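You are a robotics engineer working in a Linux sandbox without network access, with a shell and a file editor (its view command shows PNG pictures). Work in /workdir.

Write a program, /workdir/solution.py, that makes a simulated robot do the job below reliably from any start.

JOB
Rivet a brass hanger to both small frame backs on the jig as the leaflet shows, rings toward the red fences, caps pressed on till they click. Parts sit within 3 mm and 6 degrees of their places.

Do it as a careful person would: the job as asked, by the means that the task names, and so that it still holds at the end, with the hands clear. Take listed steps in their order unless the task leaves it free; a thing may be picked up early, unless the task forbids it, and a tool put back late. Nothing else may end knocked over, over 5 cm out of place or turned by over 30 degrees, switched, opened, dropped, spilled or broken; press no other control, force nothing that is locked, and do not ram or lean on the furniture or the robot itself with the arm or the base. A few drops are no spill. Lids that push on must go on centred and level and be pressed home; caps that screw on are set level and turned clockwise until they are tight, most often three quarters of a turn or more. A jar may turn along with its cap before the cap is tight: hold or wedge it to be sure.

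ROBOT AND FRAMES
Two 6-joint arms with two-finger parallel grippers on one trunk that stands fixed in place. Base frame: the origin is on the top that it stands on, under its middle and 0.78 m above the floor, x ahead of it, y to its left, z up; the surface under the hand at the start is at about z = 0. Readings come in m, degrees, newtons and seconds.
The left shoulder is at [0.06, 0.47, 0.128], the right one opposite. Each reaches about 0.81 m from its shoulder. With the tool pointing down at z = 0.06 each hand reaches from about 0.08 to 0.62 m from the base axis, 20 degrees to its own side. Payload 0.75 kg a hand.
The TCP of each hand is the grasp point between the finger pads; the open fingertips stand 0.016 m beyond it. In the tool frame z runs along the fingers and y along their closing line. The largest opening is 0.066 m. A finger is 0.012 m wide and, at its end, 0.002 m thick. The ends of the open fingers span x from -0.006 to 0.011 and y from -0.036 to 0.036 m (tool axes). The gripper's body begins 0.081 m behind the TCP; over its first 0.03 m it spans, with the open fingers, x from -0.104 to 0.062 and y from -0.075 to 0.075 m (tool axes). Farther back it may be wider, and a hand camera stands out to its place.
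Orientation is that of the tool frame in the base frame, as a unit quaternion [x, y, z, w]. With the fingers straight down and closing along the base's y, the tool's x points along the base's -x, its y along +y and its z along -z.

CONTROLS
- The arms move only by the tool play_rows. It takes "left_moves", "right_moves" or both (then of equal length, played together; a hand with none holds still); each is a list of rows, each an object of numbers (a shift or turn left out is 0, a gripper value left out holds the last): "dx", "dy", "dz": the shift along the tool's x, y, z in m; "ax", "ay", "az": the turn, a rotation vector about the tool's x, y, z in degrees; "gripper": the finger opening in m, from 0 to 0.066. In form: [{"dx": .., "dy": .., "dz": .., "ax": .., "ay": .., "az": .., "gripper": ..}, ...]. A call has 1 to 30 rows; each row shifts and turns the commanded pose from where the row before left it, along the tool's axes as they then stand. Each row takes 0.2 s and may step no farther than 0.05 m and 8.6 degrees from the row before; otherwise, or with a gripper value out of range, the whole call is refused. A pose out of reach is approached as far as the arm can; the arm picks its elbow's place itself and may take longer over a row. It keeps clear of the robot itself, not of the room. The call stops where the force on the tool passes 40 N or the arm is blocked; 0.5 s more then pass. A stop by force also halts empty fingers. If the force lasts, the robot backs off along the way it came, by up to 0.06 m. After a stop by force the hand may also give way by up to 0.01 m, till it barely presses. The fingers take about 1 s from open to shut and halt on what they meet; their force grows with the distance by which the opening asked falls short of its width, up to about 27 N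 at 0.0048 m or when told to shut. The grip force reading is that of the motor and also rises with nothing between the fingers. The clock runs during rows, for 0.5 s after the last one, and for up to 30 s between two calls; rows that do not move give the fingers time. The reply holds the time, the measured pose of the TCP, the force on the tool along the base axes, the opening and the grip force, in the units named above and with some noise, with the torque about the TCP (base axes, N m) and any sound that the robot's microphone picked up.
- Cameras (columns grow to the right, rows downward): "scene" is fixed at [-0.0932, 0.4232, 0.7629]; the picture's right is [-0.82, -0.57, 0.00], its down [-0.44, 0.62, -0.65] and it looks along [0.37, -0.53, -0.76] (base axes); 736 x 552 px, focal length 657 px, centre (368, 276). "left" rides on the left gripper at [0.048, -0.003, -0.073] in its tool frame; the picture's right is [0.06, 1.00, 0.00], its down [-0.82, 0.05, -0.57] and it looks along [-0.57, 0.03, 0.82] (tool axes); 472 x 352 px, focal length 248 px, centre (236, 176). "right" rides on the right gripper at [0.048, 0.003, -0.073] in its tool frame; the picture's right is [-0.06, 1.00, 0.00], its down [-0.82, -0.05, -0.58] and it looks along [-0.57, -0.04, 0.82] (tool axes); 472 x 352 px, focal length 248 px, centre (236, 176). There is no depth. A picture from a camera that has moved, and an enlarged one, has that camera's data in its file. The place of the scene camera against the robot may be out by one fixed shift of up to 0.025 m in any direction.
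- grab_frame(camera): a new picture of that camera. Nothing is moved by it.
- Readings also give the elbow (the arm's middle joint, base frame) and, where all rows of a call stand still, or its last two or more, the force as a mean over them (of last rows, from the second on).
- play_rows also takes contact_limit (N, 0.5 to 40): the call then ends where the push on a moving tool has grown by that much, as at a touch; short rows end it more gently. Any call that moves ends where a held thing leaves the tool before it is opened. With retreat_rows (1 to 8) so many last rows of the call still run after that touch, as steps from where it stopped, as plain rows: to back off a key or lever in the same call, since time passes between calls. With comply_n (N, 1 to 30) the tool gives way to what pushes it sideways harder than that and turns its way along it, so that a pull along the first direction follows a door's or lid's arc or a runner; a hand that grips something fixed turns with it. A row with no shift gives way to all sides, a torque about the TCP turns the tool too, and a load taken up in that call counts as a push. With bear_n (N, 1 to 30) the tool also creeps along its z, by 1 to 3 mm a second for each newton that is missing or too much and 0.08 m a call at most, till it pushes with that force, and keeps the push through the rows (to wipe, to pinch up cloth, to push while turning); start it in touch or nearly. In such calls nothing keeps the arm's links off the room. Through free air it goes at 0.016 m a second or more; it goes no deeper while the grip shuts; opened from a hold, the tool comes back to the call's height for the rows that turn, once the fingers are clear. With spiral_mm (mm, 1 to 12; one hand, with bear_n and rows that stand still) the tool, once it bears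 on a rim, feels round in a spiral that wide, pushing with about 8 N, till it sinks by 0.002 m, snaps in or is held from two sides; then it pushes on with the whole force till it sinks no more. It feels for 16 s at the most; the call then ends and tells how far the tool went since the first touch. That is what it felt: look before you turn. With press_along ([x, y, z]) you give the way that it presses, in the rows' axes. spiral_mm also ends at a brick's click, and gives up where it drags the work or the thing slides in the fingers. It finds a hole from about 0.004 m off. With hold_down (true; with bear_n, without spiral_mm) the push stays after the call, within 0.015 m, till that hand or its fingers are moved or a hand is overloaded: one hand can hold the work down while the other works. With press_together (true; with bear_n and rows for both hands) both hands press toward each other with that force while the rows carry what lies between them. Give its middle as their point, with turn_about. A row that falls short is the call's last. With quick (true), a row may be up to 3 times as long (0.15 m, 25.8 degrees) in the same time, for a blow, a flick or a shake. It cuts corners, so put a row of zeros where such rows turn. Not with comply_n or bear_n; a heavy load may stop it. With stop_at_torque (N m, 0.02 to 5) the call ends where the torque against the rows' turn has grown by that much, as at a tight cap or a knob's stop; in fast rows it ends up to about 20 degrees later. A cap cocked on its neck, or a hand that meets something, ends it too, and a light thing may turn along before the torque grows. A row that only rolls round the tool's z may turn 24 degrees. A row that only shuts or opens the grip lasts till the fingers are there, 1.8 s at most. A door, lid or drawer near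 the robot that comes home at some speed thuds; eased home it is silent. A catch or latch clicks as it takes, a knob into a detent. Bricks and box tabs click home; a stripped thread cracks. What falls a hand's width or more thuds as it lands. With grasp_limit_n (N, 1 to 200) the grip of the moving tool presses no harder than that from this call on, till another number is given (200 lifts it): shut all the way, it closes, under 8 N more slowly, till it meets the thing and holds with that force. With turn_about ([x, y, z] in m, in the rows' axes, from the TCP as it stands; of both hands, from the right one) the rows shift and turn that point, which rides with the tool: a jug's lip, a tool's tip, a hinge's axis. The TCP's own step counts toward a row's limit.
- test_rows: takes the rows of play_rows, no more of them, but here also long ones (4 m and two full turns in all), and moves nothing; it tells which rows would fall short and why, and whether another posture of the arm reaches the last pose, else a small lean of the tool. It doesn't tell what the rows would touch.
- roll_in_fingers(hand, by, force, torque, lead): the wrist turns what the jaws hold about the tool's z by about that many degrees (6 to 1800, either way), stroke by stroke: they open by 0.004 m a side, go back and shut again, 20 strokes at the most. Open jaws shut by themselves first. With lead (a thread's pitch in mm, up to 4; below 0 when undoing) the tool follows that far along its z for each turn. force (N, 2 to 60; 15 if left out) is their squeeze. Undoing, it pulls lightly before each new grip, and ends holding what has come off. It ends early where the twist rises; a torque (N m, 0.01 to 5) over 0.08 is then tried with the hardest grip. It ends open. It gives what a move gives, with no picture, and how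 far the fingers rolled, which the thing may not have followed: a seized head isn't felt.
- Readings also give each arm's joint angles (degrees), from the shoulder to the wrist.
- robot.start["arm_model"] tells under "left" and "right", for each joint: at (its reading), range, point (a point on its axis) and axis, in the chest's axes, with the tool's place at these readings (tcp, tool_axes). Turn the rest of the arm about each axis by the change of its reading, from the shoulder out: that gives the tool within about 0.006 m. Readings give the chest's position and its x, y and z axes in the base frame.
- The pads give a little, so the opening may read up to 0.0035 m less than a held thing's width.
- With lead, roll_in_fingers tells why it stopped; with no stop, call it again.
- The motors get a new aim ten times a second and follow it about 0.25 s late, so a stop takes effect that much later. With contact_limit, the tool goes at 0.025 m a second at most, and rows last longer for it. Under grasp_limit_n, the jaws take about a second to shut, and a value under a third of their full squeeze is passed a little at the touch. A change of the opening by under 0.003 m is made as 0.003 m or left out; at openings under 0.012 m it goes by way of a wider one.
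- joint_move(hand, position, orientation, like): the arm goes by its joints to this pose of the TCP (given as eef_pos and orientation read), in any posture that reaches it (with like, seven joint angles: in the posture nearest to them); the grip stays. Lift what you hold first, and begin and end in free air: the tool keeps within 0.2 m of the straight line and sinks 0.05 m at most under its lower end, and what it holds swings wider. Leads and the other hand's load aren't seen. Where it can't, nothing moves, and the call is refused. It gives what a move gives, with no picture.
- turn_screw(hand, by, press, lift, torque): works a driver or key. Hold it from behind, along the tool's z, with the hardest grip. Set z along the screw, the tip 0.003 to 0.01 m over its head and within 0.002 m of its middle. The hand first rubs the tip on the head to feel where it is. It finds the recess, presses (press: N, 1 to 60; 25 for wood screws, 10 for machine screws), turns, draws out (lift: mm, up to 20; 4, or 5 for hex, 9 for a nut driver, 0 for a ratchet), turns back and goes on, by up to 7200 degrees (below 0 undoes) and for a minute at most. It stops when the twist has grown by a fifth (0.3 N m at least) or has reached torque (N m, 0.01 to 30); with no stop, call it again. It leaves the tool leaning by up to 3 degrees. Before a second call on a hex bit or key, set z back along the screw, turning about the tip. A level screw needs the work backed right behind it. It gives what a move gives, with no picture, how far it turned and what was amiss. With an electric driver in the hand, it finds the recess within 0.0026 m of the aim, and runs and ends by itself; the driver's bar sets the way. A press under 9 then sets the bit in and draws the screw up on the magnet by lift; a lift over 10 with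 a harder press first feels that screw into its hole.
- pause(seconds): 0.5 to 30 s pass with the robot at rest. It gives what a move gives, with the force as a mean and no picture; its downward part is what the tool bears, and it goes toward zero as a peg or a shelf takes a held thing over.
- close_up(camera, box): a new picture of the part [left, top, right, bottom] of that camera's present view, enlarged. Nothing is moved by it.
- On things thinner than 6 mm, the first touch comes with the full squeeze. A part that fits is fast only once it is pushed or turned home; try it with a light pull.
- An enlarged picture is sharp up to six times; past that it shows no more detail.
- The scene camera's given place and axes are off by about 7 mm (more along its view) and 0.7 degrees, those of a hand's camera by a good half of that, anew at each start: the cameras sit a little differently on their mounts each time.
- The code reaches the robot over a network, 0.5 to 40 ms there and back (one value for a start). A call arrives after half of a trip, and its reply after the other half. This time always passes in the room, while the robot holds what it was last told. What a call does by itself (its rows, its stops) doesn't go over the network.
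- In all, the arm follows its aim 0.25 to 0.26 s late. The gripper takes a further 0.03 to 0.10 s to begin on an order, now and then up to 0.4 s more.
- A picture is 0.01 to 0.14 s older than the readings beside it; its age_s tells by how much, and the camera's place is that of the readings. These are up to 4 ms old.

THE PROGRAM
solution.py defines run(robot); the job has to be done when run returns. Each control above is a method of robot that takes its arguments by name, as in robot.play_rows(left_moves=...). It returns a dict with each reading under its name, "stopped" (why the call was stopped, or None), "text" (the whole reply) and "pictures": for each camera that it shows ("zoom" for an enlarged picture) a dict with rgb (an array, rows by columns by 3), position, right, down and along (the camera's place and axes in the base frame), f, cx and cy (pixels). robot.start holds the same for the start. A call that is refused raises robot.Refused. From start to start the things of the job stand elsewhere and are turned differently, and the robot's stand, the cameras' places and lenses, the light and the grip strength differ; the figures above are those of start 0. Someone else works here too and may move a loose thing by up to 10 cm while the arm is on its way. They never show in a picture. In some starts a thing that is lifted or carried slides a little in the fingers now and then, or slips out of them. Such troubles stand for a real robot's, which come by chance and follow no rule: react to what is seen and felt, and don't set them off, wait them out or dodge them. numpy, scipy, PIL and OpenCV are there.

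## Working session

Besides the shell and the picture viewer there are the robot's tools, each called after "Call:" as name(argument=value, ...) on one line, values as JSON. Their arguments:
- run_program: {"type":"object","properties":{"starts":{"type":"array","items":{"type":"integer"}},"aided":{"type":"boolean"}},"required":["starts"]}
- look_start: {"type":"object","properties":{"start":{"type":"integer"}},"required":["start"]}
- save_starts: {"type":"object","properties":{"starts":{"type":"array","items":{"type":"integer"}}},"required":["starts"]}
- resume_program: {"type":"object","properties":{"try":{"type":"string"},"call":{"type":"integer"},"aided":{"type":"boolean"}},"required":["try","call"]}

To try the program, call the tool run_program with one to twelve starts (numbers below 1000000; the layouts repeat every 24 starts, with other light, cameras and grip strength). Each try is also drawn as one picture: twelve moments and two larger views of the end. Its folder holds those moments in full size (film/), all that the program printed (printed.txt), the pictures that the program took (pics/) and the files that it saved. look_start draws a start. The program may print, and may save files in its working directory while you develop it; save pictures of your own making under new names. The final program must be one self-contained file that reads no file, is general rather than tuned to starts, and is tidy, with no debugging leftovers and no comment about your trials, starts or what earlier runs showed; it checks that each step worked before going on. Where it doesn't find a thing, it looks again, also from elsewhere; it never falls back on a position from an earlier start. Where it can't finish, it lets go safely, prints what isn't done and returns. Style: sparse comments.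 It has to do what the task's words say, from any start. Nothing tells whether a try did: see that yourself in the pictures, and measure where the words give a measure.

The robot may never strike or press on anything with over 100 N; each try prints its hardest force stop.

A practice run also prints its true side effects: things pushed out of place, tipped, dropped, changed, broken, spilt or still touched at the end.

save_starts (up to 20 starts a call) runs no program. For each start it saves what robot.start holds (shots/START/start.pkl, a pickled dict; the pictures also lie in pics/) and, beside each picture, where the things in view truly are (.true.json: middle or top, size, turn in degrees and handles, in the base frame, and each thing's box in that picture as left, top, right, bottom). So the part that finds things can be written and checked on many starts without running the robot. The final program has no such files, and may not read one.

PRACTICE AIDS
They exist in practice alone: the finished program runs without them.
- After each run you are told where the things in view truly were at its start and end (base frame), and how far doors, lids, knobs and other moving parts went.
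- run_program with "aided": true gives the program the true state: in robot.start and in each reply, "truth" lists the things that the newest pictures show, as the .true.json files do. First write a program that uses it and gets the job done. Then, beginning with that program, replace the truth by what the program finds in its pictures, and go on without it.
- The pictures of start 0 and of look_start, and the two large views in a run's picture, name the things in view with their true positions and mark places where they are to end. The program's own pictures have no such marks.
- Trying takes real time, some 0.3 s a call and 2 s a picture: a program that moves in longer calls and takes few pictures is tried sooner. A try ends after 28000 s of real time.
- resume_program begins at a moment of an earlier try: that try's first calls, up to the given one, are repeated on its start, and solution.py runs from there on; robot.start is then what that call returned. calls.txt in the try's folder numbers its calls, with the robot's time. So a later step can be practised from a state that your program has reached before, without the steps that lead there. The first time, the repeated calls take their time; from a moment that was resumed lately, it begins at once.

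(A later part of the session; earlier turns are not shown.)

View /tmp/a.png

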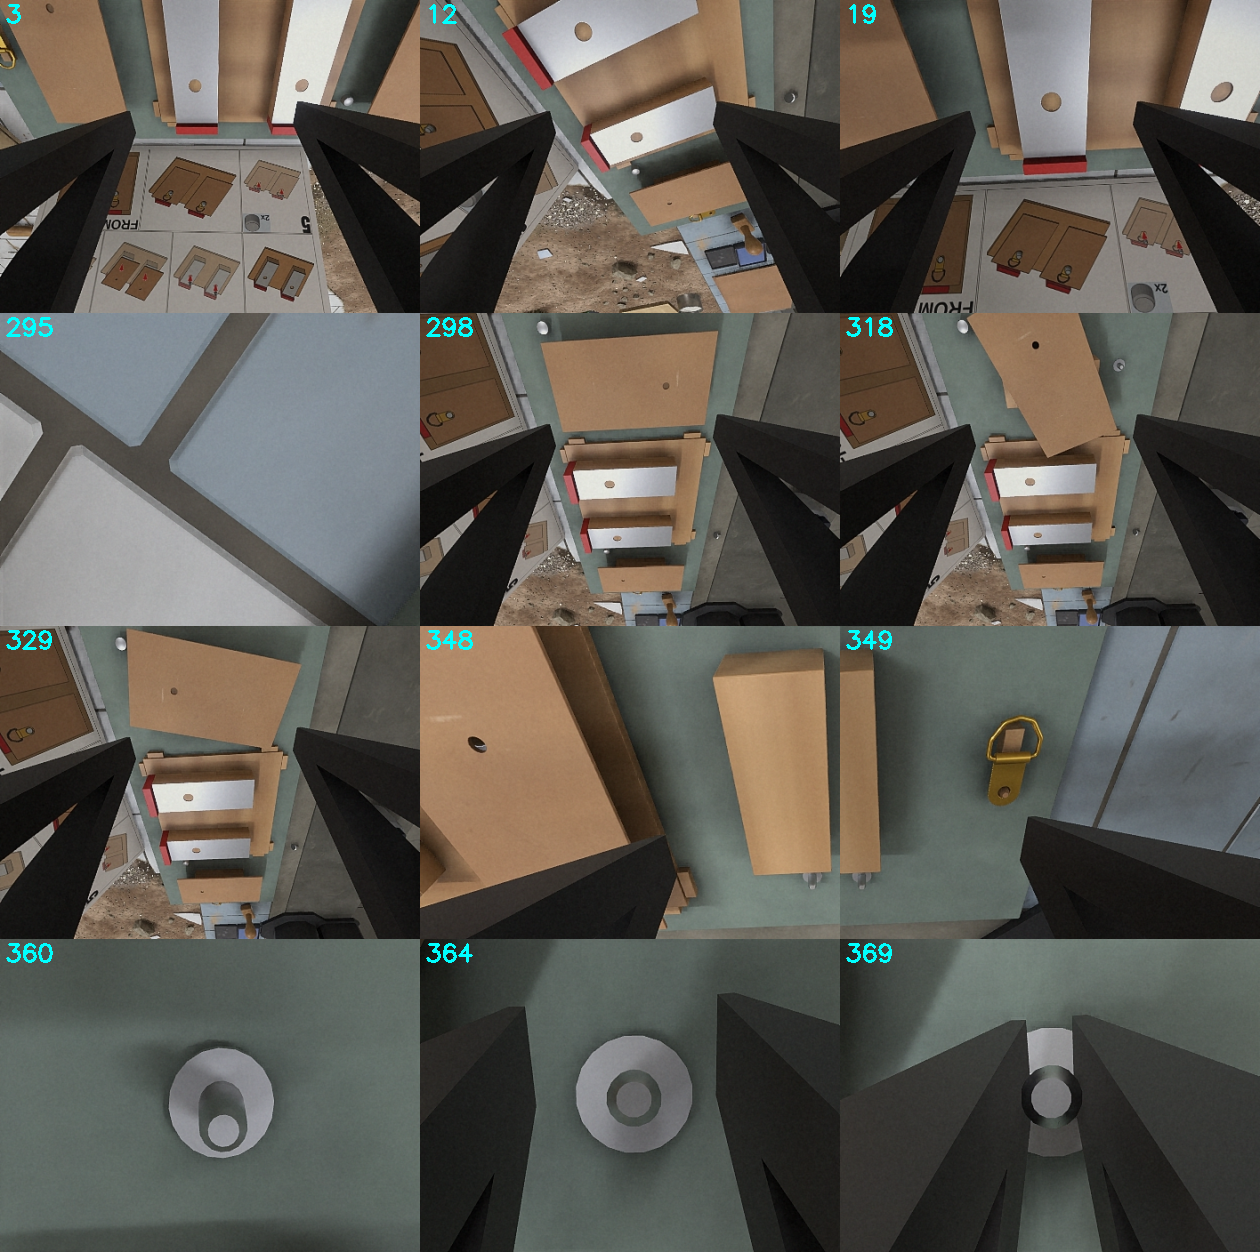

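View /tmp/b.png

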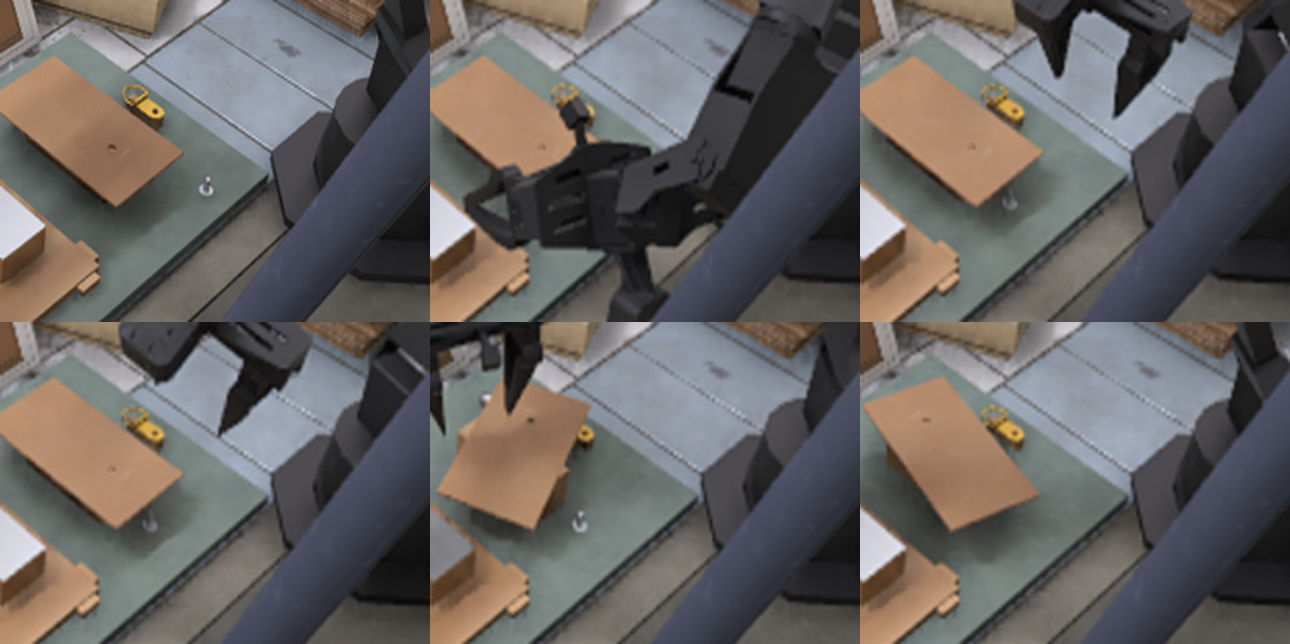

